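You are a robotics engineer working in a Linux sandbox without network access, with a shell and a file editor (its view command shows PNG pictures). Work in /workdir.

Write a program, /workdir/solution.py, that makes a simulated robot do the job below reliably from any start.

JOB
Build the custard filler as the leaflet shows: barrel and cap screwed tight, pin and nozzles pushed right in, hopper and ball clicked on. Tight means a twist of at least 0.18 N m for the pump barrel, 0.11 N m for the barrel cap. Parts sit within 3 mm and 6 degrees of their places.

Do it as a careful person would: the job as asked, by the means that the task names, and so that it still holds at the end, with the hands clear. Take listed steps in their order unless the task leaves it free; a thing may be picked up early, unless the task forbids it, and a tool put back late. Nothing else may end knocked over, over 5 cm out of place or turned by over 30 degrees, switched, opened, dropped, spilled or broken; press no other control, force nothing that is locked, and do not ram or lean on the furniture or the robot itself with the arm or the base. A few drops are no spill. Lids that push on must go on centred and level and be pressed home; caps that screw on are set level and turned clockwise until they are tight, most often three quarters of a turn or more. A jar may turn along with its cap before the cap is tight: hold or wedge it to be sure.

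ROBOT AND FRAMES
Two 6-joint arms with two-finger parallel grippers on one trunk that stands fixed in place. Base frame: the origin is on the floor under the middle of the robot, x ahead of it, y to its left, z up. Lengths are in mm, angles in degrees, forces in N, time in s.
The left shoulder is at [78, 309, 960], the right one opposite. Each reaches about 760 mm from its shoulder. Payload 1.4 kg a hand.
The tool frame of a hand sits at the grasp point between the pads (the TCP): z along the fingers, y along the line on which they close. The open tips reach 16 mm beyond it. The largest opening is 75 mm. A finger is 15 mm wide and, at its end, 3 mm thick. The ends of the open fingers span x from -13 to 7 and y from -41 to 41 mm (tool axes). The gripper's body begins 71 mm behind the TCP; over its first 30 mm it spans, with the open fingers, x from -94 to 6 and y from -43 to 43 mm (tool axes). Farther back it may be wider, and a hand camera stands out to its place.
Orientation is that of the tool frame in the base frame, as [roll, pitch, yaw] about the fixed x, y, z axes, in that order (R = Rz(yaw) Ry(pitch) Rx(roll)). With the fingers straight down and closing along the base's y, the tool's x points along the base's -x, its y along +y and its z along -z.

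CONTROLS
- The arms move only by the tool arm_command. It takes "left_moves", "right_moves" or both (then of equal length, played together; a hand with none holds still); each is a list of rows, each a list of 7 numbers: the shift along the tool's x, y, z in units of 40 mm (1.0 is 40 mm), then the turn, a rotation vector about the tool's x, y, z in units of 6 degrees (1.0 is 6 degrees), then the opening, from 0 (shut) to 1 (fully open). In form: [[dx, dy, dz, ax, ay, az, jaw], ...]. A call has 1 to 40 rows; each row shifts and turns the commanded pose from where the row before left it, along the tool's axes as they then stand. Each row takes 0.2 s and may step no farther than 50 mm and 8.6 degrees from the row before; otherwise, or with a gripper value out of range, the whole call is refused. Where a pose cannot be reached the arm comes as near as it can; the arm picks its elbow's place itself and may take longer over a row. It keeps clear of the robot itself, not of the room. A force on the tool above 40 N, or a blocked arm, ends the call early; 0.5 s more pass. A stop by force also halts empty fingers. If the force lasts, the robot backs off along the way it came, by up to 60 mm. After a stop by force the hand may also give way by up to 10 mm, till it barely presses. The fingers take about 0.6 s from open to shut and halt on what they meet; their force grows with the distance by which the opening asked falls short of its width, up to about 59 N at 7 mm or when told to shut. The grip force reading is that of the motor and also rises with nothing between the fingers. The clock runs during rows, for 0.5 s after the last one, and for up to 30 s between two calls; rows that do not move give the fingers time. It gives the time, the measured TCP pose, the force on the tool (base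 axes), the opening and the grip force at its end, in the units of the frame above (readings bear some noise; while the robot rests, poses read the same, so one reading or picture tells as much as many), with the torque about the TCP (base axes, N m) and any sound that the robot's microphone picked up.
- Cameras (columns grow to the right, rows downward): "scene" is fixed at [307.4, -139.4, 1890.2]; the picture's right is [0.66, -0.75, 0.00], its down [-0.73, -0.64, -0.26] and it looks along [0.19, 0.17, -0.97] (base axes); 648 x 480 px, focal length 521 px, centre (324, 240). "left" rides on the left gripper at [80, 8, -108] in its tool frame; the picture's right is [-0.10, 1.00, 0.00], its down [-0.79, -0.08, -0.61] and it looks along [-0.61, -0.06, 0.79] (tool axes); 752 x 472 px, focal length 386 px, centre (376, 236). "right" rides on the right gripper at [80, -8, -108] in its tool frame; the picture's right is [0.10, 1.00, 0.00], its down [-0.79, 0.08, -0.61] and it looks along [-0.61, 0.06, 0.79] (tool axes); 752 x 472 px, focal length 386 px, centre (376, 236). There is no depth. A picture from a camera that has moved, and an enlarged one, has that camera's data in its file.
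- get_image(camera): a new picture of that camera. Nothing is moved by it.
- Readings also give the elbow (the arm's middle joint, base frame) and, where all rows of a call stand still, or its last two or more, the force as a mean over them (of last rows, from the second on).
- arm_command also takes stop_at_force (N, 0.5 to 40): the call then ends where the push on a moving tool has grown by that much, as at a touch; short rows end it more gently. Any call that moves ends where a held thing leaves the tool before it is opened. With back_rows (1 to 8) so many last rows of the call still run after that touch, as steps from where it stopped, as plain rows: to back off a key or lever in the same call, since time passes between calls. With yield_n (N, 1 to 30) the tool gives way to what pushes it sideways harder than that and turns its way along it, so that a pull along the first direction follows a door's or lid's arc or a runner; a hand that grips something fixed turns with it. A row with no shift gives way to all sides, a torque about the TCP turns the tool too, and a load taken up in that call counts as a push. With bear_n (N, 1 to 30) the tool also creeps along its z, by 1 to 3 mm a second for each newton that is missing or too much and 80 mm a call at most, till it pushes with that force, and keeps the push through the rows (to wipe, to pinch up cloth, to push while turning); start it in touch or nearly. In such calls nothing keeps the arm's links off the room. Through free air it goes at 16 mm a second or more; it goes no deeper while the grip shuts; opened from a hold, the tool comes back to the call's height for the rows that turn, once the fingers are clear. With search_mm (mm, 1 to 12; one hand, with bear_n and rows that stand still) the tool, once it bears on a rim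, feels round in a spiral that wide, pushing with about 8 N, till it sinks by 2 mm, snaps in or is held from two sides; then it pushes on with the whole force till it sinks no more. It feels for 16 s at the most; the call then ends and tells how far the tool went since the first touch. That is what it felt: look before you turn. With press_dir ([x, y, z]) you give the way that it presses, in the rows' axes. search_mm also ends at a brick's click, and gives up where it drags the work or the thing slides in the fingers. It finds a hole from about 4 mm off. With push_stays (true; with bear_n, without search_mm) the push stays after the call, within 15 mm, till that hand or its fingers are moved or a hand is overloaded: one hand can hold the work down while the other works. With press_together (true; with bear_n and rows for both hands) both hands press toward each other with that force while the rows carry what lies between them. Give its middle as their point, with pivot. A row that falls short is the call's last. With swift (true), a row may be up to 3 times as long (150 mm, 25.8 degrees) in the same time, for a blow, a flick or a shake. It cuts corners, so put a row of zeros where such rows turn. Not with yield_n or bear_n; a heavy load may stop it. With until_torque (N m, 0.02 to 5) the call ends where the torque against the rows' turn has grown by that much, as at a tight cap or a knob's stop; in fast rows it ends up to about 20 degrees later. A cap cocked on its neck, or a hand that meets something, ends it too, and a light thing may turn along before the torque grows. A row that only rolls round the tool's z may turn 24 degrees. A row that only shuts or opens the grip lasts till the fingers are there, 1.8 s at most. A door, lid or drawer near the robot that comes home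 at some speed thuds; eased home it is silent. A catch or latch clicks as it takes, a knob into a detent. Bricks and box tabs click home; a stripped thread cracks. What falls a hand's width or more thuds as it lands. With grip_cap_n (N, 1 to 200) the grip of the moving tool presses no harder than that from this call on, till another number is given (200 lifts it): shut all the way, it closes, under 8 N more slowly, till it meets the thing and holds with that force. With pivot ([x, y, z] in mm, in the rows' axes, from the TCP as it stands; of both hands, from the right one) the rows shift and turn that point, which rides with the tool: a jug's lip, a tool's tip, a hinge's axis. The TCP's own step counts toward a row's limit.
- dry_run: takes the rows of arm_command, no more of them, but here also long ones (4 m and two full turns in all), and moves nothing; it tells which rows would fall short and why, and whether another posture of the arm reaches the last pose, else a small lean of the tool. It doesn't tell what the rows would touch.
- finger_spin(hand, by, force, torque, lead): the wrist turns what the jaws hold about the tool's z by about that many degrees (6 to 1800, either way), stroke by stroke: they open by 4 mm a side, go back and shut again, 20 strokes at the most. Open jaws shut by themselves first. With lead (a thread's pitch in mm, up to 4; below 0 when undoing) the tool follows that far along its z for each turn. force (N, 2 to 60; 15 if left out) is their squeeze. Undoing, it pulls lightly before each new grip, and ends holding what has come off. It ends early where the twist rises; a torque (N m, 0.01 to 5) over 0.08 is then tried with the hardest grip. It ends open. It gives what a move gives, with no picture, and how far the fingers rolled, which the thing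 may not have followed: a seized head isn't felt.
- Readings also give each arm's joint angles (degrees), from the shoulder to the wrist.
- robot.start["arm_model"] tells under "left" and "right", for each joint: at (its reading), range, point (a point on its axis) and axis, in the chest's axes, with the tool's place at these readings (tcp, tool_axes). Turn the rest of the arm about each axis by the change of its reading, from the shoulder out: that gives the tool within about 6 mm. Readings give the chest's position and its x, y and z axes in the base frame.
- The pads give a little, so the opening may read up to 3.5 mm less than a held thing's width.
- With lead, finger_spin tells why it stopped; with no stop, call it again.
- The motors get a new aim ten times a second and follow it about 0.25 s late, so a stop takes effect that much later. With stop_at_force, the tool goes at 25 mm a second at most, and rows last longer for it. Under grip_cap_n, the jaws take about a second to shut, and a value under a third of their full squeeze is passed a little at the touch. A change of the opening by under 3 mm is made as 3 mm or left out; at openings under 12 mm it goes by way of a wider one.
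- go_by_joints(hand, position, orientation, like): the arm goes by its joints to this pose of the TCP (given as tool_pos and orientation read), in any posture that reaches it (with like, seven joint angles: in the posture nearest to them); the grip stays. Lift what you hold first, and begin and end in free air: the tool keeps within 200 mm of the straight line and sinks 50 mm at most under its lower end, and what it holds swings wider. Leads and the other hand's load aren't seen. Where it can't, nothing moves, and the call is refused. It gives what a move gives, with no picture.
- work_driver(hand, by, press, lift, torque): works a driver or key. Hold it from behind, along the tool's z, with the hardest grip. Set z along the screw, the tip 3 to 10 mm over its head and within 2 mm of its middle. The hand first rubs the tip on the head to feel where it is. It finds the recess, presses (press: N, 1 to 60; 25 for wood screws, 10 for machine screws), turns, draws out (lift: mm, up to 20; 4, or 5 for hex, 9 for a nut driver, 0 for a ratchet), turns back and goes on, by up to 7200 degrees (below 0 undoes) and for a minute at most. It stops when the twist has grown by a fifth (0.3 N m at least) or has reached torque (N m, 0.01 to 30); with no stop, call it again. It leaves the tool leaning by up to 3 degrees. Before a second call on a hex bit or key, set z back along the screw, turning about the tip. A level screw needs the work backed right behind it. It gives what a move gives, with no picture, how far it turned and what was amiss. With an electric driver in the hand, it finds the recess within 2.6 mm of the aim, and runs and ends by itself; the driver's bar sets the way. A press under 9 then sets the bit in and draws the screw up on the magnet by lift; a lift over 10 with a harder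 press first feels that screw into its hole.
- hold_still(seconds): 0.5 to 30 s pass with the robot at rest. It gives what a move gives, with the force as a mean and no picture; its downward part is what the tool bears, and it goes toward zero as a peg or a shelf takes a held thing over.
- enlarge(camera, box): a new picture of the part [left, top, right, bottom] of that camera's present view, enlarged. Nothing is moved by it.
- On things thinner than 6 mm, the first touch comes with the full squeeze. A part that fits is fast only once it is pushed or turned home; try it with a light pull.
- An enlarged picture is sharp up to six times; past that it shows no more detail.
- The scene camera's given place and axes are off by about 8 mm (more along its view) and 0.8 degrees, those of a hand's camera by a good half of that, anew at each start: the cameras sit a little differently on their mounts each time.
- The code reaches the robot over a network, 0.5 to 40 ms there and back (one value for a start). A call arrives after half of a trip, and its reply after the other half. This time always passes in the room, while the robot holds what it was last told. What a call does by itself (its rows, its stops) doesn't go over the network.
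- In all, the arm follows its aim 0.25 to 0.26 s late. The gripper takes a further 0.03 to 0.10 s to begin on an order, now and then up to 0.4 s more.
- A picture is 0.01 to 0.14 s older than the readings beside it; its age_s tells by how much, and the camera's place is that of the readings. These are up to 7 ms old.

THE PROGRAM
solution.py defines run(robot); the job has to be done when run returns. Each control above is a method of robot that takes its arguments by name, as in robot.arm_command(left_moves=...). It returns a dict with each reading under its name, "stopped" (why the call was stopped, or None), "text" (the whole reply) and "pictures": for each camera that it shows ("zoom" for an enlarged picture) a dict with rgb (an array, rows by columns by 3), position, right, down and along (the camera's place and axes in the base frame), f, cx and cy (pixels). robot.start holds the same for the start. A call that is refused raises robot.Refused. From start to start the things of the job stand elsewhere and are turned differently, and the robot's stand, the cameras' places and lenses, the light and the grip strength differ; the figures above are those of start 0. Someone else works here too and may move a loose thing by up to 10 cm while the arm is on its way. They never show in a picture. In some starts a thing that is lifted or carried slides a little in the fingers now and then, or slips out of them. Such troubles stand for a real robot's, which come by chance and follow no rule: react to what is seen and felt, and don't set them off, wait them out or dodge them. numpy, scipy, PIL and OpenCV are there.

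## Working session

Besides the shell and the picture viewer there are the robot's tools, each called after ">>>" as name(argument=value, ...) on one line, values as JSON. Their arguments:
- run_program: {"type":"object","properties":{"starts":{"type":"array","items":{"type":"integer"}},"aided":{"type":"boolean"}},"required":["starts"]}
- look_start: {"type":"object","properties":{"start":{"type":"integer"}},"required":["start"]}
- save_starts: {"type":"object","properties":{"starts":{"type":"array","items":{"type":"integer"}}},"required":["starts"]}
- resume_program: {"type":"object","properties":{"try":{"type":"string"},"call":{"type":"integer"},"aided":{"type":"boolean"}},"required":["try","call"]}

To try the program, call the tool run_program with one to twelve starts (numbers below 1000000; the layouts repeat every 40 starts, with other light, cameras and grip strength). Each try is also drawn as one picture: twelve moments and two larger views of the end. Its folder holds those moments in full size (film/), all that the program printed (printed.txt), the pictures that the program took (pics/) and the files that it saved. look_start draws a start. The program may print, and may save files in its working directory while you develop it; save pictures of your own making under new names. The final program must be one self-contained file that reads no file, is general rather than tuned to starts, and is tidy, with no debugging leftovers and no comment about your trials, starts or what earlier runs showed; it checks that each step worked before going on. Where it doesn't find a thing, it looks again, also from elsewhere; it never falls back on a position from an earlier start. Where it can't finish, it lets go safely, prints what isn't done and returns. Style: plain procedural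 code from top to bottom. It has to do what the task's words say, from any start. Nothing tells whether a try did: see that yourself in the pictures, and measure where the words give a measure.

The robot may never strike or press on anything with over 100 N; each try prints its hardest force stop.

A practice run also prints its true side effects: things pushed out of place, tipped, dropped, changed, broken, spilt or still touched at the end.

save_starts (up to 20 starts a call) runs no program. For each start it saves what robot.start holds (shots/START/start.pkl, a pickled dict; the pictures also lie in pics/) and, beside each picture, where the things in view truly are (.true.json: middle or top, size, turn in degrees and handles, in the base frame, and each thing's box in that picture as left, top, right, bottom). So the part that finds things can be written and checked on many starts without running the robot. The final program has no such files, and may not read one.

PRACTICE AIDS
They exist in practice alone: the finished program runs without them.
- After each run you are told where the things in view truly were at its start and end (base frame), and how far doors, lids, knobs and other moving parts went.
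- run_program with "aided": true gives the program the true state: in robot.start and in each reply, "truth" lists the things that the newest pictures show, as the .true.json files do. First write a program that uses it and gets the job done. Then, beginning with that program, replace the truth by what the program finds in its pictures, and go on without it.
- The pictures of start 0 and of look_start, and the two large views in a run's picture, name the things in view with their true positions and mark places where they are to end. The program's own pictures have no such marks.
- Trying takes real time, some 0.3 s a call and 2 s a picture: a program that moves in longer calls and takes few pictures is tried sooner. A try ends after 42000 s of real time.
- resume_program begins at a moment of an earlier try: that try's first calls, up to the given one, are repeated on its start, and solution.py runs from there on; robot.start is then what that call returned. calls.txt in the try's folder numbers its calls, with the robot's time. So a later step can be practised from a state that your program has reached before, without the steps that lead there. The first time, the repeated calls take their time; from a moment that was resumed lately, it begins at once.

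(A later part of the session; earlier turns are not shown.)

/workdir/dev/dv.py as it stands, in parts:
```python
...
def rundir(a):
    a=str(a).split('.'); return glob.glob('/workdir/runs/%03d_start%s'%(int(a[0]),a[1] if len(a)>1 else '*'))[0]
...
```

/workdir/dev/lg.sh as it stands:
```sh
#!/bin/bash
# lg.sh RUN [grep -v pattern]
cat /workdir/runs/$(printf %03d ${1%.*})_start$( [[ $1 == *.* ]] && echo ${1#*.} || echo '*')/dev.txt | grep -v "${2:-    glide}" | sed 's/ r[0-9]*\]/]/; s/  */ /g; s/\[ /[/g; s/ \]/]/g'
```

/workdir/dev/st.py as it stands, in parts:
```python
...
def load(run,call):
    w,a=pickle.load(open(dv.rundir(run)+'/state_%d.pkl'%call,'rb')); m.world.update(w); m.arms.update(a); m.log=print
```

```bash
cd /workdir/dev; ./lg.sh 61.12 "  fit\|search\|TRUTH" | awk -F'[][ ]' '$2>=1215 && $2<=1223 || $2>=1286 && $2<=1322' | cut -c1-170; python3 - <<'EOF'
import pickle,dv
log=pickle.load(open(dv.rundir('61.12')+'/log.pkl','rb'))
for l in log:
    if l[0] in (1223,1283,1287,1289,1294,1299,1304,1308,1312,1314,1315) and l[1]=='arm_command': print(l[0],l[3]['right_tool_pos'],l[3]['right_joint angles'],l[3]['right_force'],l[3]['text'][:0], [t for t in l[3]['text'].split('\n') if 'reach' in t or 'short' in t])
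EOF
```

```text
[1217 1532s] glide [0.3 1.8 1.3 -2.8 0.7 0.7] err [-0.1 -0.28 0.01 -0.15 0.22 0.12] aim-read [0.24 0.88 0.03 -0.59 0.55 0.44] L
[1220 1533s] look tray [-0.5 -0.7 11.7 -0.7 0.1 0.3] verr [-0.3 -0.3 -0.3]
[1220 1533s] trim [-4.23 0.79] 6.7
[1221 1534s] trim [-0.77 -0.61] 8.4
[1222 1536s] trim [0.35 -0.39] 9.3
[1223 1537s] dip 0.0 [-0.6 1.8 4.9 -0.8 -0.4 0.3]
[1286 1614s] look tray [-4.9 4.2 5.2 2. 0.8 0.1] verr [-0.4 -0.7 0.2]
[1287 1616s] glide [0. -2.2 -1. 3.2 0. 0.] err [0.01 -0.27 1.18 -1.24 0.21 0.01] aim-read [-0.05 -1.35 -0.64 -0.64 0.07 -0.06] 
[1289 1619s] glide [0.4 1.4 2.1 -3.7 0.9 0.9] err [0.06 0.78 0.66 -0.64 0.06 0.03] aim-read [0.39 1.37 1.02 -1.34 0.22 0.31] L
[1292 1620s] look tray [-1.8 6.4 21.8 1. -0.4 -0.1] verr [-0.5 0.6 -0.2]
[1294 1623s] glide [0.6 1.2 2.2 -3.6 1.2 1.1] err [-0.05 0.7 0.33 0.18 -0.61 -0.26] aim-read [0.29 1.68 1.02 -0.84 -0.42 0.04] L
[1297 1624s] look tray [-2.1 8.5 21.6 1.6 -0. -0.6] verr [-0.7 0.6 -0.4]
[1299 1627s] glide [0.4 1.3 1.7 -2.9 0.7 0.7] err [0.05 -0.82 -0.62 0.73 0.5 0.25] aim-read [0.38 0.51 0.23 -0.2 0.39 0.42] L
[1302 1628s] look tray [-0.2 -3.2 7.1 -1.1 0.2 0.5] verr [-0. 0.3 0.1]
[1304 1631s] glide [0.4 1.5 1.7 -3.1 0.9 0.8] err [-0.04 0.77 0.13 0.25 -0.47 -0.23] aim-read [0.29 1.7 0.67 -0.31 -0.33 0.07] L
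[1307 1632s] look tray [-2.4 7.5 21.9 1.4 -0.2 -0.5] verr [-0.1 0.6 -0.1]
[1307 1632s] trim [-2.46 -1.57] 16.8
[1308 1634s] trim [-2.35 -1.57] 18.2
[1309 1635s] trim [-2.74 -1.15] 18.5
[1310 1636s] trim [-2.73 -1.11] 18.6
[1311 1637s] trim [-2.64 -0.84] 18.8
[1312 1639s] trim [-2.55 -0.08] 18.8
[1313 1640s] trim [-2.6 -0.09] 18.8
[1315 1644s] STOPPED stopped in row 5 (right hand): the arm was blocked (hand on something outside); the commanded pose is now the measured one
[1315 1644s] dip 2.4 [-0.3 7. 22.9 0.8 -0.9 -1.2]
[1316 1648s] rock [1.9 -7.2 5.8 -1.5 -1. 0.5]
[1319 1649s] look tray [2.2 -7.4 5.6 -1.1 -0.7 0.4] verr [0.2 0.1 -0.4]
[1320 1651s] glide [-0. -2. -1.1 3.2 -0. -0.] err [-0.02 -0.3 0.83 0.2 0.24 0.06] aim-read [0.05 -1.38 -0.99 0.8 -0.02 -0.04] 
[1320 1651s] RESYNC [0.1 -1.4 -1. 0.8 -0. -0.]
1223 [420.1, -115.3, 794.6] [30.4, 26.9, 0.0, 119.6, 5.0, 104.2, 25.1] [-1.8, -2.2, 3.8]  []
1283 [422.9, -114.1, 795.6] [29.5, 28.4, 0.0, 115.7, 10.0, 102.4, 25.7] [0.0, 0.2, 3.9]  []
1287 [424.1, -112.0, 813.5] [29.6, 26.4, 0.0, 113.5, 14.5, 102.2, 25.7] [-0.6, -0.5, -2.4]  []
1289 [424.4, -114.4, 813.5] [29.3, 26.8, 0.0, 112.6, 15.9, 102.1, 25.4] [-3.9, -1.8, 6.1]  []
1294 [425.5, -114.1, 812.9] [29.1, 26.8, 0.0, 112.9, 15.1, 101.9, 25.7] [-4.2, -1.9, 9.1]  []
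1299 [416.8, -116.1, 798.5] [29.0, 28.3, 0.0, 113.8, 14.7, 100.4, 25.0] [-0.4, -0.3, 0.3]  []
1304 [425.0, -114.1, 812.9] [29.1, 26.8, 0.0, 112.9, 15.3, 101.8, 25.6] [-4.3, -2.2, 7.3]  []
1308 [425.7, -114.3, 814.1] [29.0, 26.6, 0.0, 112.8, 15.4, 101.6, 25.6] [-3.7, -2.4, 1.9]  []
1312 [425.0, -113.1, 814.4] [29.0, 26.6, 0.0, 112.7, 15.6, 101.2, 25.7] [-2.6, -2.1, 1.0]  []
1314 [425.4, -114.2, 814.4] [28.9, 26.6, 0.0, 112.7, 15.6, 101.4, 25.6] [-3.7, -1.8, -0.2]  []
1315 [424.4, -116.3, 814.4] [29.1, 26.9, 0.0, 112.1, 16.9, 102.4, 26.1] [0.4, -0.7, 1.6]  []
```

```bash
cd /workdir/dev; for s in 12 19 7; do echo == $s; ./lg.sh 61.$s "    glide\|trim\|  fit\|search\|TRUTH" | grep "stroke\|SEATED barrel\|SEATED cap\|STATE set\|STATE ent.*\(cap\|barrel\)" | awk '/stroke/{printf "%s/%s:%s ",$4,$5,$7} /SEATED/{printf "(%s) ",$8} /STATE/{printf "\n%s %s %s: ",$1,$4,$5}'; echo; done; ./lg.sh 61.19 "    glide\|trim\|  fit\|search\|TRUTH" | awk -F'[][ ]' '$2>=777 && $2<=893' | cut -c1-100;  ./lg.sh 61.12 "    glide\|trim\|  fit\|search\|TRUTH" | awk -F'[][ ]' '$2>=1007 && $2<=1195' | cut -c1-110
```

```text
== 12

[497 entered barrel: (6.8) 
[503 set barrel: (6.) 13.5/16:0.09 (5.) 13.5/16:0.07 (4.2) 13.5/16:0.02 (3.3) 13.5/16:0.10 (2.2) 13.5/16:0.04 (1.9) 13.5/16:0.06 (1.1) 13.5/16:0.07 (0.5) 13.5/16:0.01 (-0.3) 23.4/4:0.55 (1.2) 23.4/4:0.47 (1.) 
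[745 entered cap: (6.1) 
[753 set cap: (6.7) 8.25/16:0.08 (6.4) 8.25/16:-0.01 (5.2) 8.25/16:0.07 (4.3) 8.25/16:0.08 (3.1) 8.25/16:0.05 (2.4) 8.25/16:0.05 (1.8) 8.25/16:0.07 (0.7) 8.25/16:0.17 (-0.2) 14.3/4:0.14 (-0.5) 14.3/4:0.19 (-0.6) 14.3/4:0.24 (-0.3) 14.3/4:0.17 (-0.3) 14.3/4:0.23 (-1.1) 14.3/4:0.20 (-1.1) 14.3/4:0.24 (-0.3) 14.3/4:0.28 (-0.3) 
== 19

[319 entered barrel: (3.5) 
[325 set barrel: (6.3) 13.5/16:0.11 (5.4) 13.5/16:0.06 (4.6) 13.5/16:0.06 (3.5) 13.5/16:0.15 (3.2) 13.5/16:0.07 (2.5) 13.5/16:0.04 (1.8) 13.5/16:0.09 (1.2) 13.5/16:0.11 (0.2) 23.4/4:0.54 (0.4) 23.4/4:0.41 (0.7) 
[587 entered cap: (5.7) 
[595 set cap: (6.4) 8.25/16:0.05 (6.2) 8.25/16:0.08 (4.8) 8.25/16:0.09 (4.1) 8.25/16:0.04 (3.2) 8.25/16:0.09 (2.2) 8.25/16:0.05 (2.3) 8.25/16:0.06 (0.3) 14.3/4:0.09 (0.) 14.3/4:0.06 (-0.) 14.3/4:0.06 (-0.1) 14.3/4:0.17 (-0.7) 14.3/4:0.21 (-0.8) 14.3/4:0.34 (-0.7) 14.3/4:0.38 (-0.4) 
== 7

[369 entered barrel: (5.5) 
[375 set barrel: (6.3) 13.5/15:0.06 (6.5) 13.5/15:0.08 (5.7) 13.5/15:0.06 (5.8) 13.5/15:0.10 (4.9) 13.5/15:0.07 (3.1) 13.5/15:0.09 (3.1) 13.5/15:0.04 (3.1) 13.5/15:0.08 (2.9) 13.5/15:0.15 (1.9) 13.5/15:0.08 (0.9) 13.5/15:0.08 (1.4) 23.4/4:0.51 (0.9) 23.4/4:0.39 (0.9) 
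[777 1033s] look collar [0. 0. 0.] 
[777 1033s] SEATED collar 0.73 [-0.4 -0.8 -0. 0.1 0.1 0.] verr [-0.6 0.4 0.1]
[777 1033s] STATE collar
[777 1033s] grasp handle right tilt 38 1.12 1.12
[788 1046s] pick miss [1.1 1. 1.1 -0.2 0.2 0.]
[789 1048s] gap 6.9 for 8 [0.1 0.7 1.4 -0. -0.1 -0.1]
[796 1056s] look handle [16. -54.4 52.9 -0.1 -1.7 2.9] verr [0.8 -0.2 0.8]
[802 1061s] look handle [1.4 -6.2 21.9 8.3 -0.4 1.4] verr [0.6 -1.9 1.6]
[807 1065s] look handle [-1.8 -3.3 26. 9.5 -0.7 0.3] verr [0.4 -1.5 0.7]
[812 1068s] look handle [1.1 -1.8 28.8 10. -0.4 0.2] verr [0.4 -1.1 0.3]
[815 1073s] dip 0.0 [-3.9 0.4 21. 11. -1.1 0.]
[816 1075s] wipe [-3.7 -3.8 22.6 11.5 0.6 -0.6]
[817 1078s] straight [-6.9 -3.3 18.5 1.2 1.3 0.1]
[818 1082s] rock [-3. -5.6 18.3 0.3 -0.2 0.3]
[821 1084s] look handle [-1.6 -1.1 20.4 1.2 0.6 -0.6] verr [-0.2 -0.9 0.9]
[827 1089s] look handle [-1.2 -5.1 22. 9.1 -1. 0.3] verr [-0. -1.2 1.1]
[832 1092s] look handle [1.2 -0.6 23. 9.7 -0.8 -0.1] verr [0.3 -1.1 0.8]
[837 1096s] look handle [-0.3 -0.5 30.8 10. -0.3 -0.] verr [-0.1 -1. 0.1]
[838 1098s] dip 0.0 [-3.2 -0.6 20.2 9.3 -0.7 0.3]
[839 1100s] wipe [-5.5 -3.7 22.3 11.5 0.9 -0.4]
[840 1103s] straight [-5.7 -3. 18.7 1.3 1.4 -0.1]
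[841 1107s] rock [-2.9 -4.2 18.2 0.4 -0. 0.2]
[844 1108s] look handle [-1.9 -1.1 20.4 1.2 0.7 -0.5] verr [0.4 -0.8 0.8]
[850 1113s] look handle [-3.5 -4. 26.7 9.6 -0.4 0.3] verr [0.7 -1.2 0.2]
[855 1116s] look handle [-0.6 -0.3 25.8 9.7 -0.4 0.3] verr [0.6 -0.5 0.3]
[860 1120s] look handle [-0.9 0.2 30.2 10.1 -0. -0.3] verr [0.4 -0.6 0.2]
[861 1122s] dip 1.2 [-4. -1.9 19.6 9.2 -0.5 0.1]
[862 1123s] wipe [-2.3 -5.7 21.4 10.8 0.7 -0.3]
[863 1126s] straight [-5.7 -5. 17.9 0.7 1. -0.1]
[864 1131s] rock [-3.4 -6.4 17.5 0.2 -0.3 0.5]
[867 1132s] look handle [-2.8 -6.6 20.9 0.7 0.5 1.4] verr [0.6 -0.4 0.6]
[868 1133s] RESYNC [-0.2 1.5 -3.8 1.3 -0. -0.2]
[874 1137s] look handle [-1.6 -1.6 28.8 10. -0.4 0.5] verr [0.7 -0.7 0.3]
[878 1143s] dip -1.2 [1.9 -1.3 13.8 8.5 -2.1 0.2]
[879 1145s] wipe [1. -2.4 16.8 10.6 0.1 -0.6]
[880 1148s] straight [2.6 -2.5 7.2 -0.3 -0.5 -0.5]
[883 1149s] look handle [2.3 -0.3 8.3 -0. -0.6 -0.7] verr [-0.5 0. 0.1]
[883 1149s] STATE entered handle
[884 1150s] feed -1 [-0.1 1.7 -0.9 0. -0.2 0.3] [1.1 0. 2.6]
[887 1151s] look handle [-0.2 -0.1 -0.3 0.2 0.1 0.8] verr [0.1 -0.3 0.9]
[887 1151s] centre [0.2 0.1 0.3]
[893 1156s] look handle 
[893 1156s] SEATED handle 0.76 [0.3 -0.5 -0.1 0.5 -0.1 0.8] verr [-0.5 -0.8 1.2]
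[893 1156s] STATE handle
[893 1156s] grasp pin right tilt 34 1.13 0.72
[1007 1269s] look handle 
[1007 1269s] SEATED handle 0.75 [1.5 0.1 -0.2 0.6 0.5 -0.3] verr [0.4 -1.2 0.5]
[1007 1269s] STATE handle
[1007 1269s] grasp pin right tilt 34 1.13 0.92
[1018 1284s] pick miss [-1.8 -1. 0.4 0.2 -0.1 -0.]
[1019 1285s] gap 16.3 for 17.5 [-1.1 -1. 0.9 0.1 0. -0.]
[1026 1294s] look pin [5. -108.5 19.9 -0.2 -0.6 -0.] verr [-0.6 0.8 -0.2]
[1032 1299s] look pin [3.7 -53.1 -2.3 -0.3 -0. -0.5] verr [0.1 1.2 -0.4]
[1037 1303s] look pin [1.3 -52.8 -0.8 0.1 0.1 -0.1] verr [-0.4 1.5 0.2]
[1038 1305s] dip 0.0 [-0. -37.2 1. -0.5 0. 0.2]
[1041 1306s] look pin [-0.3 -37.9 0.9 0.2 0.1 0.3] verr [-0.8 0.4 -0.1]
[1041 1306s] STATE entered pin
[1045 1326s] holding [7.6 -4.4 1.3 0.7 0.6 -0.5] [1.3 -2.2 25.8]
[1046 1330s] rock [-0.3 -36.8 0.7 -0. 0.1 0.3]
[1049 1332s] look pin [-0.5 -38.7 1.1 -0. 0. 0.1] verr [-0.9 -0.4 0.1]
[1049 1332s] PUSH 4 [-0.5 -38.7 1.1 -0. 0. 0.1] [-6.24 -2.01 -1.1] 28.0
[1050 1336s] rock [0.3 -37.4 1.3 0.1 -0.1 0.2]
[1053 1337s] look pin [-0.3 -38.4 1. -0.1 -0.1 0.5] verr [-0.9 -0.1 -0.1]
[1053 1337s] PUSH 8 [-0.3 -38.4 1. -0.1 -0.1 0.5] [-9. -0.88 -0.21] 51.0
[1054 1342s] rock [0.4 -36.2 1.2 0.3 -0.1 0.2]
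[1057 1343s] look pin [-0.5 -38.2 0.7 0.2 -0. 0.1] verr [-0.9 -0.8 -0.2]
[1057 1343s] PUSH 12 [-0.5 -38.2 0.7 0.2 -0. 0.1] [-10.68 0.7 0.77] 75.0
[1058 1348s] rock [0.8 -33.2 0.3 0.7 0. -0.1]
[1061 1350s] look pin [0.1 -33.7 0.1 1. 0.1 -0.] verr [-0.3 0.6 0.3]
[1061 1350s] PUSH 16 [0.1 -33.7 0.1 1. 0.1 -0.] [-15.48 -0.62 -1.02] 98.0
[1062 1354s] rock [0.7 -12.5 0.3 3.5 0.9 -1.4]
[1065 1355s] look pin [0.2 -12.1 -0.5 2.3 0.9 -0.9] verr [-0.5 1.2 0.1]
[1065 1355s] PUSH 20 [0.2 -12.1 -0.5 2.3 0.9 -0.9] [-15.2 -0.26 -2.96] 110.0
[1069 1360s] pick miss [1.8 -0.4 -0.7 -0. -0.1 -0.]
[1070 1362s] gap 16.3 for 17.5 [2.3 1.1 -1. -0.2 -0.2 0.2]
[1071 1366s] rock [-1.4 -13.3 -0.6 0.4 0. -0.1]
[1074 1367s] look pin [1. -11. -0.8 2.6 0. -0.1] verr [0. 2.3 -0.2]
[1074 1367s] PUSH 4 [1. -11. -0.8 2.6 0. -0.1] [-3.6 1.04 0.39] 28.0
[1075 1372s] rock [1.7 -9.5 0.1 0.5 -0.6 -0.]
[1078 1373s] look pin [0.7 -11.4 0.1 0.5 -0.8 -0.2] verr [-0.3 1.9 0.2]
[1078 1373s] PUSH 8 [0.7 -11.4 0.1 0.5 -0.8 -0.2] [-6.41 1.69 1.27] 52.0
[1079 1378s] rock [1.6 -9.7 -0.1 0.5 -0.6 -0.1]
[1082 1379s] look pin [0.6 -10.8 -0.3 0.3 -0.5 0.3] verr [-0.4 1.5 -0.3]
[1082 1379s] PUSH 12 [0.6 -10.8 -0.3 0.3 -0.5 0.3] [-12.8 -0.1 -0.53] 78.0
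[1083 1384s] rock [0.4 -5.7 0. 0.8 0. -0.1]
[1086 1385s] look pin [0.4 -6.5 -0.3 0.8 -0.1 -0.1] verr [-0.5 1.8 -0.1]
[1086 1385s] PUSH 16 [0.4 -6.5 -0.3 0.8 -0.1 -0.1] [-14.08 0.62 -0.77] 100.0
[1087 1390s] rock [1. 2.7 0. 1.7 0.2 -0.3]
[1090 1391s] look pin [0.3 1.8 -0.4 1.6 0.2 -0.] verr [-0.5 2.1 -0.]
[1090 1391s] PUSH 20 [0.3 1.8 -0.4 1.6 0.2 -0.] [-17.94 0.05 -1.5] 122.0
[1091 1396s] rock [2.1 4.1 -0.3 1. -0.6 0.]
[1094 1397s] look pin [0.5 1.8 -0.6 0.9 -0.5 0.3] verr [-0.3 2.1 -0.4]
[1094 1397s] PUSH 24 [0.5 1.8 -0.6 0.9 -0.5 0.3] [-21.63 2.66 0.11] 151.0
[1101 1412s] STATE pin
[1101 1412s] grasp ball right tilt 30 1.1 1.08
[1112 1428s] pick miss [-1.3 -0.3 1.1 0.1 0. -0.2]
[1113 1429s] gap 30.4 for 32 [-1.7 -0.7 1.4 0.2 -0.1 -0.2]
[1120 1436s] look ball [22.3 -37.2 60.5 1.2 0.1 -1.6] [1.7 0.2 -0.7] verr 
[1121 1438s] RESYNC [0.1 1.9 -3.6 2.1 -0.5 -0.]
[1127 1442s] look ball [1.1 -1.6 25.9 -0.7 -0.8 -0.1] [2. 0. -0.5] verr 
[1131 1448s] dip 0.0 [0.1 0.1 11.9 -3.2 -1.6 0.1]
[1134 1449s] look ball [-0.1 -0. 13.3 -3.1 -1.5 0.] [2.5 -0.6 -0.3] verr 
[1140 1454s] look ball [-0.5 -1. 27.7 -0. -0.5 0.] [2.4 -0.6 -0.4] verr 
[1142 1457s] dip 0.0 [-0.2 0.5 11.1 -1.9 -1.6 -0.1]
[1145 1458s] look ball [-0.4 0.8 12.6 -1.8 -1.6 -0.2] [2.7 -0.7 -0.2] verr 
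[1151 1464s] look ball [-0.5 0. 25.4 -0.2 -0.1 0.1] [2.4 -0.6 -0.5] verr 
[1155 1470s] dip 1.2 [-0.9 1.3 9.3 -2.6 -1. 0.2]
[1158 1470s] look ball [-1.1 1.3 10.7 -2.4 -0.9 0.] [2.4 -0.5 -0.3] verr 
[1158 1470s] STATE entered ball
[1159 1472s] feed -0.5 [-2.3 1.7 1.3 -0.6 -0.5 -0.5] [3.6 0.7 0.6]
[1163 1475s] look ball [-0.7 1.4 -0.1 -1.2 -1.3 -0.2] [2.2 -1.1 -0.6] verr 
[1163 1475s] PUSH 4 [-0.7 1.4 -0.1 -1.2 -1.3 -0.2] [0.88 0.08 3.46] 20.0
[1167 1478s] look ball [-0.8 1.7 -0.6 -1.2 -1.4 0.] [2.1 -1.3 -0.6] verr 
[1167 1478s] PUSH 8 [-0.8 1.7 -0.6 -1.2 -1.4 0.] [0.72 0.1 7.75] 41.0
[1171 1482s] look ball [-0.8 1.8 -1. -1.1 -1.5 -0.] [2.2 -1.4 -0.6] verr 
[1171 1482s] PUSH 12 [-0.8 1.8 -1. -1.1 -1.5 -0.] [-0.95 -0.58 11.01] 61.0
[1175 1485s] look ball [-0.6 1.8 -1.1 -1.1 -2.1 0.1] [2.2 -1.5 -1.2] verr 
[1175 1485s] PUSH 16 [-0.6 1.8 -1.1 -1.1 -2.1 0.1] [0.41 -0.35 15.24] 81.0
[1179 1488s] look ball [-0.6 1.8 -1.2 -1.5 -2. -0.] [2.2 -1.4 -1.4] verr 
[1179 1488s] PUSH 20 [-0.6 1.8 -1.2 -1.5 -2. -0.] [-1.67 -1.41 18.33] 99.0
[1183 1491s] look ball [-0.6 1.7 -1.2 -1.6 -2.2 -0.2] [1.9 -1.1 -1.9] verr 
[1183 1491s] PUSH 24 [-0.6 1.7 -1.2 -1.6 -2.2 -0.2] [-0.69 -1.47 22.56] 115.0
[1187 1495s] look ball [-0.5 1.7 -1.2 -1.5 -2.1 -0.2] [1.6 -0.9 -2.2] verr 
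[1187 1495s] PUSH 28 [-0.5 1.7 -1.2 -1.5 -2.1 -0.2] [-0.3 -1.53 25.25] 131.0
[1188 1497s] SOUND heard: snap
[1192 1500s] look ball [-0.5 0.9 -1.1 -1.9 -0.6 -1.] [1.5 -0.7 -0.9] verr 
[1192 1500s] centre [-1. -0.2 2.]
[1195 1503s] STATE ball
[1195 1503s] grasp tray right tilt 30 1.09 1.1
```

```bash
cd /workdir; ls; ls dev dev/src; wc -l dev/src/*; cat solution.py
```

```text
dev
pics
runs
shots
solution.py
start0
view
dev:
__pycache__
all3.pkl
ba.py
ba2.py
ba3.py
base.py
body0.pkl
body0.py
body1.pkl
build.py
cal24.pkl
calls.py
cams2.pkl
col.py
data.py
drift.py
dv.py
e.py
e1.py
ed.py
ex1.py
final.py
fine.py
fing.py
geo.py
go.py
kerr.py
kin0.py
layout.pkl
leaf.py
lg.sh
m1.py
main.py
mont.py
montf.py
ref.py
rows.py
show.py
sm.sh
springs.pkl
src
src_v6
src_v7
src_v8
src_v9
st.py
stiff.py
t1.py
t10.py
t11.py
t12.py
t13.py
t14.py
t2.py
t3.py
t4.py
t5.py
t6.py
t7.py
t8.py
t9.py
t_route.py
tp.py
tq.py
tr.py
ts.py
wrap.py
wt.py
zooms.sh

dev/src:
a_geometry.py
b_kit.py
c_vision.py
d_arm.py
e_looking.py
f_planning.py
g_handling.py
h_job.py
  218 dev/src/a_geometry.py
   76 dev/src/b_kit.py
  152 dev/src/c_vision.py
  348 dev/src/d_arm.py
  243 dev/src/e_looking.py
  161 dev/src/f_planning.py
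  582 dev/src/g_handling.py
  141 dev/src/h_job.py
 1921 total
import sys
sys.path.insert(0,'/workdir/dev')
from wrap import *
from main import *
from wrap import log
def job():
    m.world['done']=[]
    try:
        get_ready(); save('ready'); build()
    finally:
        stand_back()
def run(robot):
    begin(robot,None); guarded(job)
```

```bash
cd /workdir/dev; cat src/a_geometry.py src/b_kit.py
```

```text
"""Builds the custard filler of the leaflet.

The hand cameras find each part by laying a model's edges on the picture. The same fit, with the part in the
fingers and its seat in one view, steers it in, and afterwards tells whether it is home.

Lengths are in mm, angles in degrees, forces in N and torques in N m. Poses are 4 x 4 matrices. The body's frame
has its origin on the board under the post, x toward the pump, y away from the nozzles and z up.
"""
import heapq
import itertools

import cv2
import numpy as np
from scipy.optimize import least_squares
from scipy.spatial import ConvexHull
from scipy.spatial.transform import Rotation


class Trouble(Exception):
    """Something did not go as planned."""


# ---------------------------------------------------------------- poses

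X, Y, Z = np.eye(3)


def pose(rotation, position):
    result = np.zeros(np.broadcast_shapes(np.shape(rotation)[:-2], np.shape(position)[:-1]) + (4, 4))
    result[..., :3, :3], result[..., :3, 3], result[..., 3, 3] = rotation, position, 1
    return result


def shift(position):
    return pose(np.eye(3), position)


def turn(axis, angle=1.0):
    """A turn about an axis through the origin; a list of angles gives a list of poses."""
    return pose(Rotation.from_rotvec(np.multiply.outer(angle, axis), degrees=True).as_matrix(), np.zeros(3))


def inverse(frame):
    back = np.swapaxes(frame[..., :3, :3], -1, -2)
    return pose(back, -(back @ frame[..., :3, 3:])[..., 0])


def carried(frame, points):
    """The points of a frame, given in the frame that holds it."""
    return np.asarray(points, float) @ frame[:3, :3].T + frame[:3, 3]


def twist(numbers):
    """The pose of a shift and a rotation vector."""
    return shift(numbers[:3]) @ turn(numbers[3:6])


def untwist(frame):
    return np.concatenate([frame[..., :3, 3], Rotation.from_matrix(frame[..., :3, :3]).as_rotvec(degrees=True)], -1)


def pointing(heading, tilt):
    """The tool with its fingers tilted from straight down toward a heading, the camera behind them."""
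    return turn(Z, heading) @ turn(Y, 180 - tilt)


def length(vector):
    return np.linalg.norm(vector, axis=-1)


# ---------------------------------------------------------------- shapes: lists of convex or turned solids

def hull(corners, sharp=True):
    """A convex solid with flat faces. One that is not sharp shows only the edges that lie on its silhouette."""
    corners = np.array(corners, float)
    skin = ConvexHull(corners)
    joins = sorted((*sorted(np.delete(face, k)), i, j) for i, face in enumerate(skin.simplices)
                   for k, j in enumerate(skin.neighbors[i])
                   if j > i and skin.equations[i, :3] @ skin.equations[j, :3] < (0.97 if sharp else 0.9999))
    edges, faces = corners[np.array(joins)[:, :2]], skin.equations[np.array(joins)[:, 2:]]
    return dict(frame=np.eye(4), planes=np.unique(skin.equations.round(5), axis=0), middle=corners.mean(0), opaque=True,
                radius=length(corners - corners.mean(0)).max(), **(dict(lines=edges) if sharp else dict(folds=(edges, faces))))


def box(x0, x1, y0, y1, z0, z1):
    return hull([[x, y, z] for x in (x0, x1) for y in (y0, y1) for z in (z0, z1)])


def rounded(x, y, z, radius):
    """Points round a level rectangle from -x to x and from -y to y, with rounded corners."""
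    angles = np.radians([0, 30, 60, 90])
    corner = np.c_[x - radius * (1 - np.cos(angles)), y - radius * (1 - np.sin(angles)), z + 0 * angles]
    return np.vstack([corner, corner[::-1] * [-1, 1, 1], corner * [-1, -1, 1], corner[::-1] * [1, -1, 1]])


def lathe(profile, frame=np.eye(4), opaque=True):
    """A solid turned about z from (radius, height) corners; a third entry marks a corner that shows no edge."""
    profile = np.array([(*corner, 0)[:3] for corner in profile], float)
    section = np.vstack([profile[:, :2] + nudge for nudge in ([0, 0], [-0.01, 0], [0, 0.01])])
    section[section[:, 0] <= 0, 0] = -50
    low, high = profile[:, 1].min(), profile[:, 1].max()
    return dict(frame=frame, profile=profile, section=ConvexHull(section).equations, middle=Z * (low + high) / 2,
                radius=np.hypot(profile[:, 0].max(), (high - low) / 2), opaque=opaque)


def tube(outer, inner, low, high, frame=np.eye(4), opaque=True):
    return lathe([(inner, low), (outer, low), (outer, high), (inner, high), (inner, low, 1)], frame, opaque)


def sphere(radius, height):
    """A sphere whose middle lies on z, with a flat foot at the origin."""
    angles = np.linspace(-np.arcsin(height / radius), np.pi / 2, 12)
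    return dict(lathe([(radius * np.cos(a), height + radius * np.sin(a), 1) for a in angles]), sphere=(radius, height))


def hoop(radius, wire, height):
    """A level ring of round wire; wire is the wire's radius."""
    return dict(tube(radius + wire, radius - wire, height - wire, height + wire, opaque=False), hoop=(radius, wire, height))


def placed(shape, frame):
    return [{**solid, 'frame': frame @ solid['frame']} for solid in shape]


def distance(shape, points, far=60):
    """About how far the points lie outside a shape, up to far; below zero inside it."""
    flat = points.reshape(-1, 3)
    result = np.full(len(flat), float(far))
    for solid in shape:
        offset = flat - carried(solid['frame'], solid['middle'])
        near = np.flatnonzero(np.einsum('ij,ij->i', offset, offset) < (solid['radius'] + far) ** 2)
        local = carried(np.linalg.inv(solid['frame']), flat[near])
        if 'planes' in solid:
            outside = local @ solid['planes'][:, :3].T + solid['planes'][:, 3]
        else:
            outside = np.c_[length(local[:, :2]), local[:, 2]] @ solid['section'][:, :2].T + solid['section'][:, 2]
        result[near] = np.minimum(result[near], outside.max(1))
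    return result.reshape(points.shape[:-1])


def outline(shape, eye, step):
    """Points along the edges of a shape as seen from eye, and the directions of those edges."""
    points, directions = [np.zeros((0, 3))], [np.zeros((0, 3))]
    for solid in shape:
        frame, lines = solid['frame'], list(solid.get('lines', []))
        local, circles = carried(np.linalg.inv(frame), eye), []
        if 'folds' in solid:
            edges, faces = solid['folds']
            lines.extend(edges[np.prod(faces @ [*local, 1], 1) < 0])
        elif 'sphere' in solid:
            radius, height = solid['sphere']
            sight = local - height * Z
            frame = frame @ pose(Rotation.align_vectors([sight], [Z])[0].as_matrix(), height * Z)
            circles = [(radius * np.sqrt(1 - min(1, radius ** 2 / (sight @ sight))), radius ** 2 / length(sight))]
        elif 'hoop' in solid:
            radius, wire, height = solid['hoop']
            spin = turn(Z, np.linspace(0, 360, int(2 * np.pi * radius / step) + 4)[1:])
            middles, along = radius * spin[:, :3, 0] + height * Z, spin[:, :3, 1]
            across = np.cross(along, local - middles)
            points += [carried(frame, middles + side * across / length(across)[:, None]) for side in (wire, -wire)]
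            directions += [along @ frame[:3, :3].T] * 2
        elif 'profile' in solid:
            circles = [(radius, height) for radius, height, smooth in solid['profile'] if radius > 0 and not smooth]
            for (r0, z0, _), (r1, z1, _) in zip(solid['profile'], solid['profile'][1:]):
                graze = (r0 + (r1 - r0) / (z1 - z0) * (local[2] - z0)) / length(local[:2]) if z1 > z0 + 0.3 else 1
                if abs(graze) < 1:
                    for angle in np.arctan2(local[1], local[0]) + np.array([1, -1]) * np.arccos(graze):
                        lines.append([[r * np.cos(angle), r * np.sin(angle), z] for r, z in ((r0, z0), (r1, z1))])
        for radius, height in circles:
            angles = np.linspace(0, 2 * np.pi, int(2 * np.pi * radius / step) + 4)[1:]
            cos, sin = np.cos(angles), np.sin(angles)
            points.append(carried(frame, np.c_[radius * cos, radius * sin, height + 0 * cos]))
            directions.append(np.c_[-sin, cos, 0 * cos] @ frame[:3, :3].T)
        for line in lines:
            start, end = carried(frame, line)
            count = max(1, int(length(end - start) / step))
            points.append(start + np.outer((np.arange(count) + 0.5) / count, end - start))
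            directions.append(np.tile((end - start) / length(end - start), (count, 1)))
    return np.vstack(points), np.vstack(directions)


def hidden(shape, points, eye, slack):
    """Which points a shape hides from eye, when it is shrunk by slack (or grown, if that is below zero)."""
    result = np.zeros(len(points), bool)
    span = length(eye - points)
    rays = (points - eye) / span[:, None]
    for solid in shape:
        middle = carried(solid['frame'], solid['middle']) - eye
        near = np.flatnonzero(middle @ middle - (rays @ middle) ** 2 < (solid['radius'] + 3) ** 2)
        if not solid['opaque'] or not len(near):
            continue
        back = np.linalg.inv(solid['frame'])
        p = carried(back, points[near])
        v = carried(back, eye) - p
        with np.errstate(divide='ignore', invalid='ignore'):
            if 'planes' in solid:
                speed = v @ solid['planes'][:, :3].T
                t = -(p @ solid['planes'][:, :3].T + solid['planes'][:, 3] + slack) / speed
                result[near] |= np.where(speed < 0, t, 0).max(1).clip(0) < np.where(speed >= 0, t, 1).min(1).clip(None, 1)
                continue
            first = max(6 * slack, 0) / span[near]
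            for (r0, z0, _), (r1, z1, _) in zip(solid['profile'], solid['profile'][1:]):
                if z0 == z1:
                    t = (z0 - p[:, 2]) / v[:, 2]
                    r = length(p[:, :2] + t[:, None] * v[:, :2])
                    result[near] |= (t > first) & (t < 1) & (r >= min(r0, r1)) & (r < max(r0, r1) - slack)
                    continue
                k = (r1 - r0) / (z1 - z0)
                r = r0 + k * (p[:, 2] - z0) - slack * np.sign(z1 - z0) * np.hypot(1, k)
                a = v[:, 0] ** 2 + v[:, 1] ** 2 - (k * v[:, 2]) ** 2
                b = p[:, 0] * v[:, 0] + p[:, 1] * v[:, 1] - r * k * v[:, 2]
                root = np.sqrt(b * b - a * (p[:, 0] ** 2 + p[:, 1] ** 2 - r * r))
                for t in ((-b - root) / a, (-b + root) / a):
                    z = p[:, 2] + t * v[:, 2]
                    result[near] |= (t > first) & (t < 1) & (z > min(z0, z1)) & (z < max(z0, z1))
    return result


# ---------------------------------------------------------------- the kit

ALONG_Y = turn(X, -90)
INLET, PUMP = -80, 70
BODY = [
    box(-119.4, 124.4, -129.3, 39.2, 2.2, 11.6), box(-109.6, 103.9, -31, 31, 11.6, 61.5),
    *[lathe([(16.9, 61.5), (16.9, 79.5, 1), (15.6, 82), (11.9, 82), (11.9, 70, 1), (0, 70)], shift([x, 0, 0]))
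      for x in (INLET, PUMP)],
    *[lathe([(0, -31), (8.9, -31, 1), (8.9, -56), (11.2, -56), (11.2, -31)], shift([x, 0, 43.6]) @ ALONG_Y)
      for x in (35, 85)],
    box(-11.8, 11.8, -15.7, 15.7, 61.5, 185.6), box(-15, -11.8, -15.7, 15.7, 170.6, 206),
    box(-11.8, 11.8, -15.7, -8.7, 185.6, 206), box(-11.8, 11.8, 8.7, 15.7, 185.6, 206),
    lathe([(5, -15.7)], shift([0, 0, 194]) @ ALONG_Y),
    *[box(20, 100, y - 1.4, y + 1.4, 11.6, 16.6) for y in (-123.7, -60.5)],
    *[box(x - 1.5, x + 1.5, -121.2, -63, 11.6, 16.6) for x in (6.5, 113.5)]]

# Upright parts have their origin in the middle of their foot, the handle in its hole, and the pin and the nozzles
# in the shoulder that seats, with y along the way in. rest: the origin's height over the board. axis: what the part
# is round about. colour: the logarithms of red / green, blue / green and brightness, each against the board's wood.
KIT = {
    'hopper': dict(rest=0, axis=Z, colour=(-0.08, 0.08, 0.0), shape=[
        lathe([(0, 0), (21.9, 0), (21.9, 32, 1)]),
        lathe([(0, 32), (21.9, 32, 1), (52.4, 82.7, 1), (52.4, 108.8), (49, 108.8), (49, 83, 1), (0, 83)])]),
    'lid': dict(rest=0, axis=Z, colour=(-0.75, 0.25, 0.0), shape=[
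        lathe([(0, 7), (54, 7), (54, 10.4), (0, 10.4)]), lathe([(0, 10.4), (50, 10.4, 1), (0, 12)]),
        lathe([(0, 11.6), (9.9, 11.6), (12, 27.9), (10.3, 30), (0, 30)])]),
    'tray': dict(rest=0, axis=None, colour=(-0.12, 0.22, -1.1), shape=[
        dict(hull(np.vstack([rounded(50 - k, 28.1 - k, z, 5.7 - k) for k, z in ((2.3, 0), (0, 2.3), (0, 15.8), (2.2, 18))]), False),
             lines=np.roll(rounded(47.6, 26.3, 18, 3), 1, 0).reshape(4, 4, 3)[:, :2])]),
    'handle': dict(rest=16, axis=None, colour=(-0.11, 0.18, -0.2), shape=[
        box(-10.7, 127.8, -7.6, 7.6, -7.67, 7.67),
        lathe([(3.9, 7.7), (3.9, 21.7, 1), (2.5, 24), (0, 24)], shift([118.2, 0, 0])),
        *[lathe([(5, y)], ALONG_Y) for y in (-7.6, 7.6)]]),
    'cap': dict(rest=0, axis=Z, colour=(-0.11, 0.2, -0.9), shape=[
        lathe([(0, 0.2), (27.65, 0.2), (27.65, 18), (6.9, 18), (6.9, 12, 1), (0, 12)])]),
    'ball': dict(rest=0, axis=Z, colour=(0.8, 0.15, -0.9), shape=[sphere(16.5, 15)]),
    'ring': dict(rest=7, axis=Z, colour=(-0.6, -0.25, -0.5), shape=[
        lathe([(18, 0.4), (24, 0.4), (24, 7.35), (23.45, 8), (18.6, 8), (18, 7.35, 1), (18, 0.4, 1)])]),
    'collar': dict(rest=0, axis=Z, colour=(0.05, -0.75, -0.2), shape=[
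        lathe([(6.65, 0.4), (13, 0.2), (13, 13.2), (12.45, 14), (7.6, 14), (6.65, 12.7), (6.65, 0.4, 1)])]),
    'cone': dict(rest=0, axis=Z, colour=(-0.38, 0.68, -0.8), shape=[
        lathe([(0, 0), (8.5, 0), (10, 2, 1), (10, 6), (0, 6)]), lathe([(5.95, 6), (5.95, 23, 1), (5.1, 25), (0, 25)])]),
    'pin': dict(rest=20, axis=Y, colour=(0.09, -0.58, -0.3), shape=[
        lathe([(0, -16), (7.87, -16), (8.8, -14.85), (8.8, -0.2), (0, -0.2)], ALONG_Y),
        lathe([(3.98, 0), (3.98, 36.6), (1.5, 42), (0, 42)], ALONG_Y)]),
    'nozzle': dict(rest=20, axis=Y, colour=(-0.13, 0.2, 0.15), shape=[
        lathe([(0, -18.1), (5.9, -18.1), (9.8, -14), (9.8, 0), (0, 0)], ALONG_Y),
        lathe([(7, 0), (7, 22.5), (0, 22.5)], ALONG_Y),
        lathe([(0, -60.6), (2, -60.6), (3.05, -56.3), (3.05, -18.1)], ALONG_Y)]),
    'piston': dict(rest=0, axis=Z, colour=(-0.11, 0.2, 0.0), shape=[
        lathe([(0, 0.1), (16.5, 0.1), (16.5, 13.9), (0, 13.9)]),
        lathe([(6, 13.9), (6, 70.6, 1), (5.15, 73), (0, 73)])]),
    'spring': dict(rest=0, axis=Z, colour=(-0.1, 0.18, -0.1), shape=[
        hoop(14.8, 1.2, 1.2), hoop(14.8, 1.2, 28.8), lathe([(0, 2), (15.8, 2, 1), (15.8, 28, 1), (0, 28)], opaque=False)]),
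    'barrel': dict(rest=0, axis=Z, colour=(-0.1, 0.15, -0.1), shape=[tube(22, 19.2, 0.2, 75, opaque=False)]),
}


def kind(name):
    return KIT[name.split()[0]]


def filling(shape, low, high, count):
    """Points spread evenly over where the distance from a shape lies between low and high."""
    edges = outline(shape, np.array([300.0, 200, 100]), 3)[0]
    points = np.random.default_rng(0).uniform(edges.min(0) - max(high, 0), edges.max(0) + max(high, 0), (6000, 3))
    gap = distance(shape, points)
    return points[(gap > low) & (gap < high)][:count]


for part in KIT.values():
    part['inside'], part['around'] = filling(part['shape'], -99, -0.5, 24), filling(part['shape'], 6, 12, 24)
    part['skin'] = filling(part['shape'], -2, 0, 60)
    part['middle'], part['low'] = part['skin'].mean(0), outline(part['shape'], 500 * X, 1)[0][:, 2].min()
```

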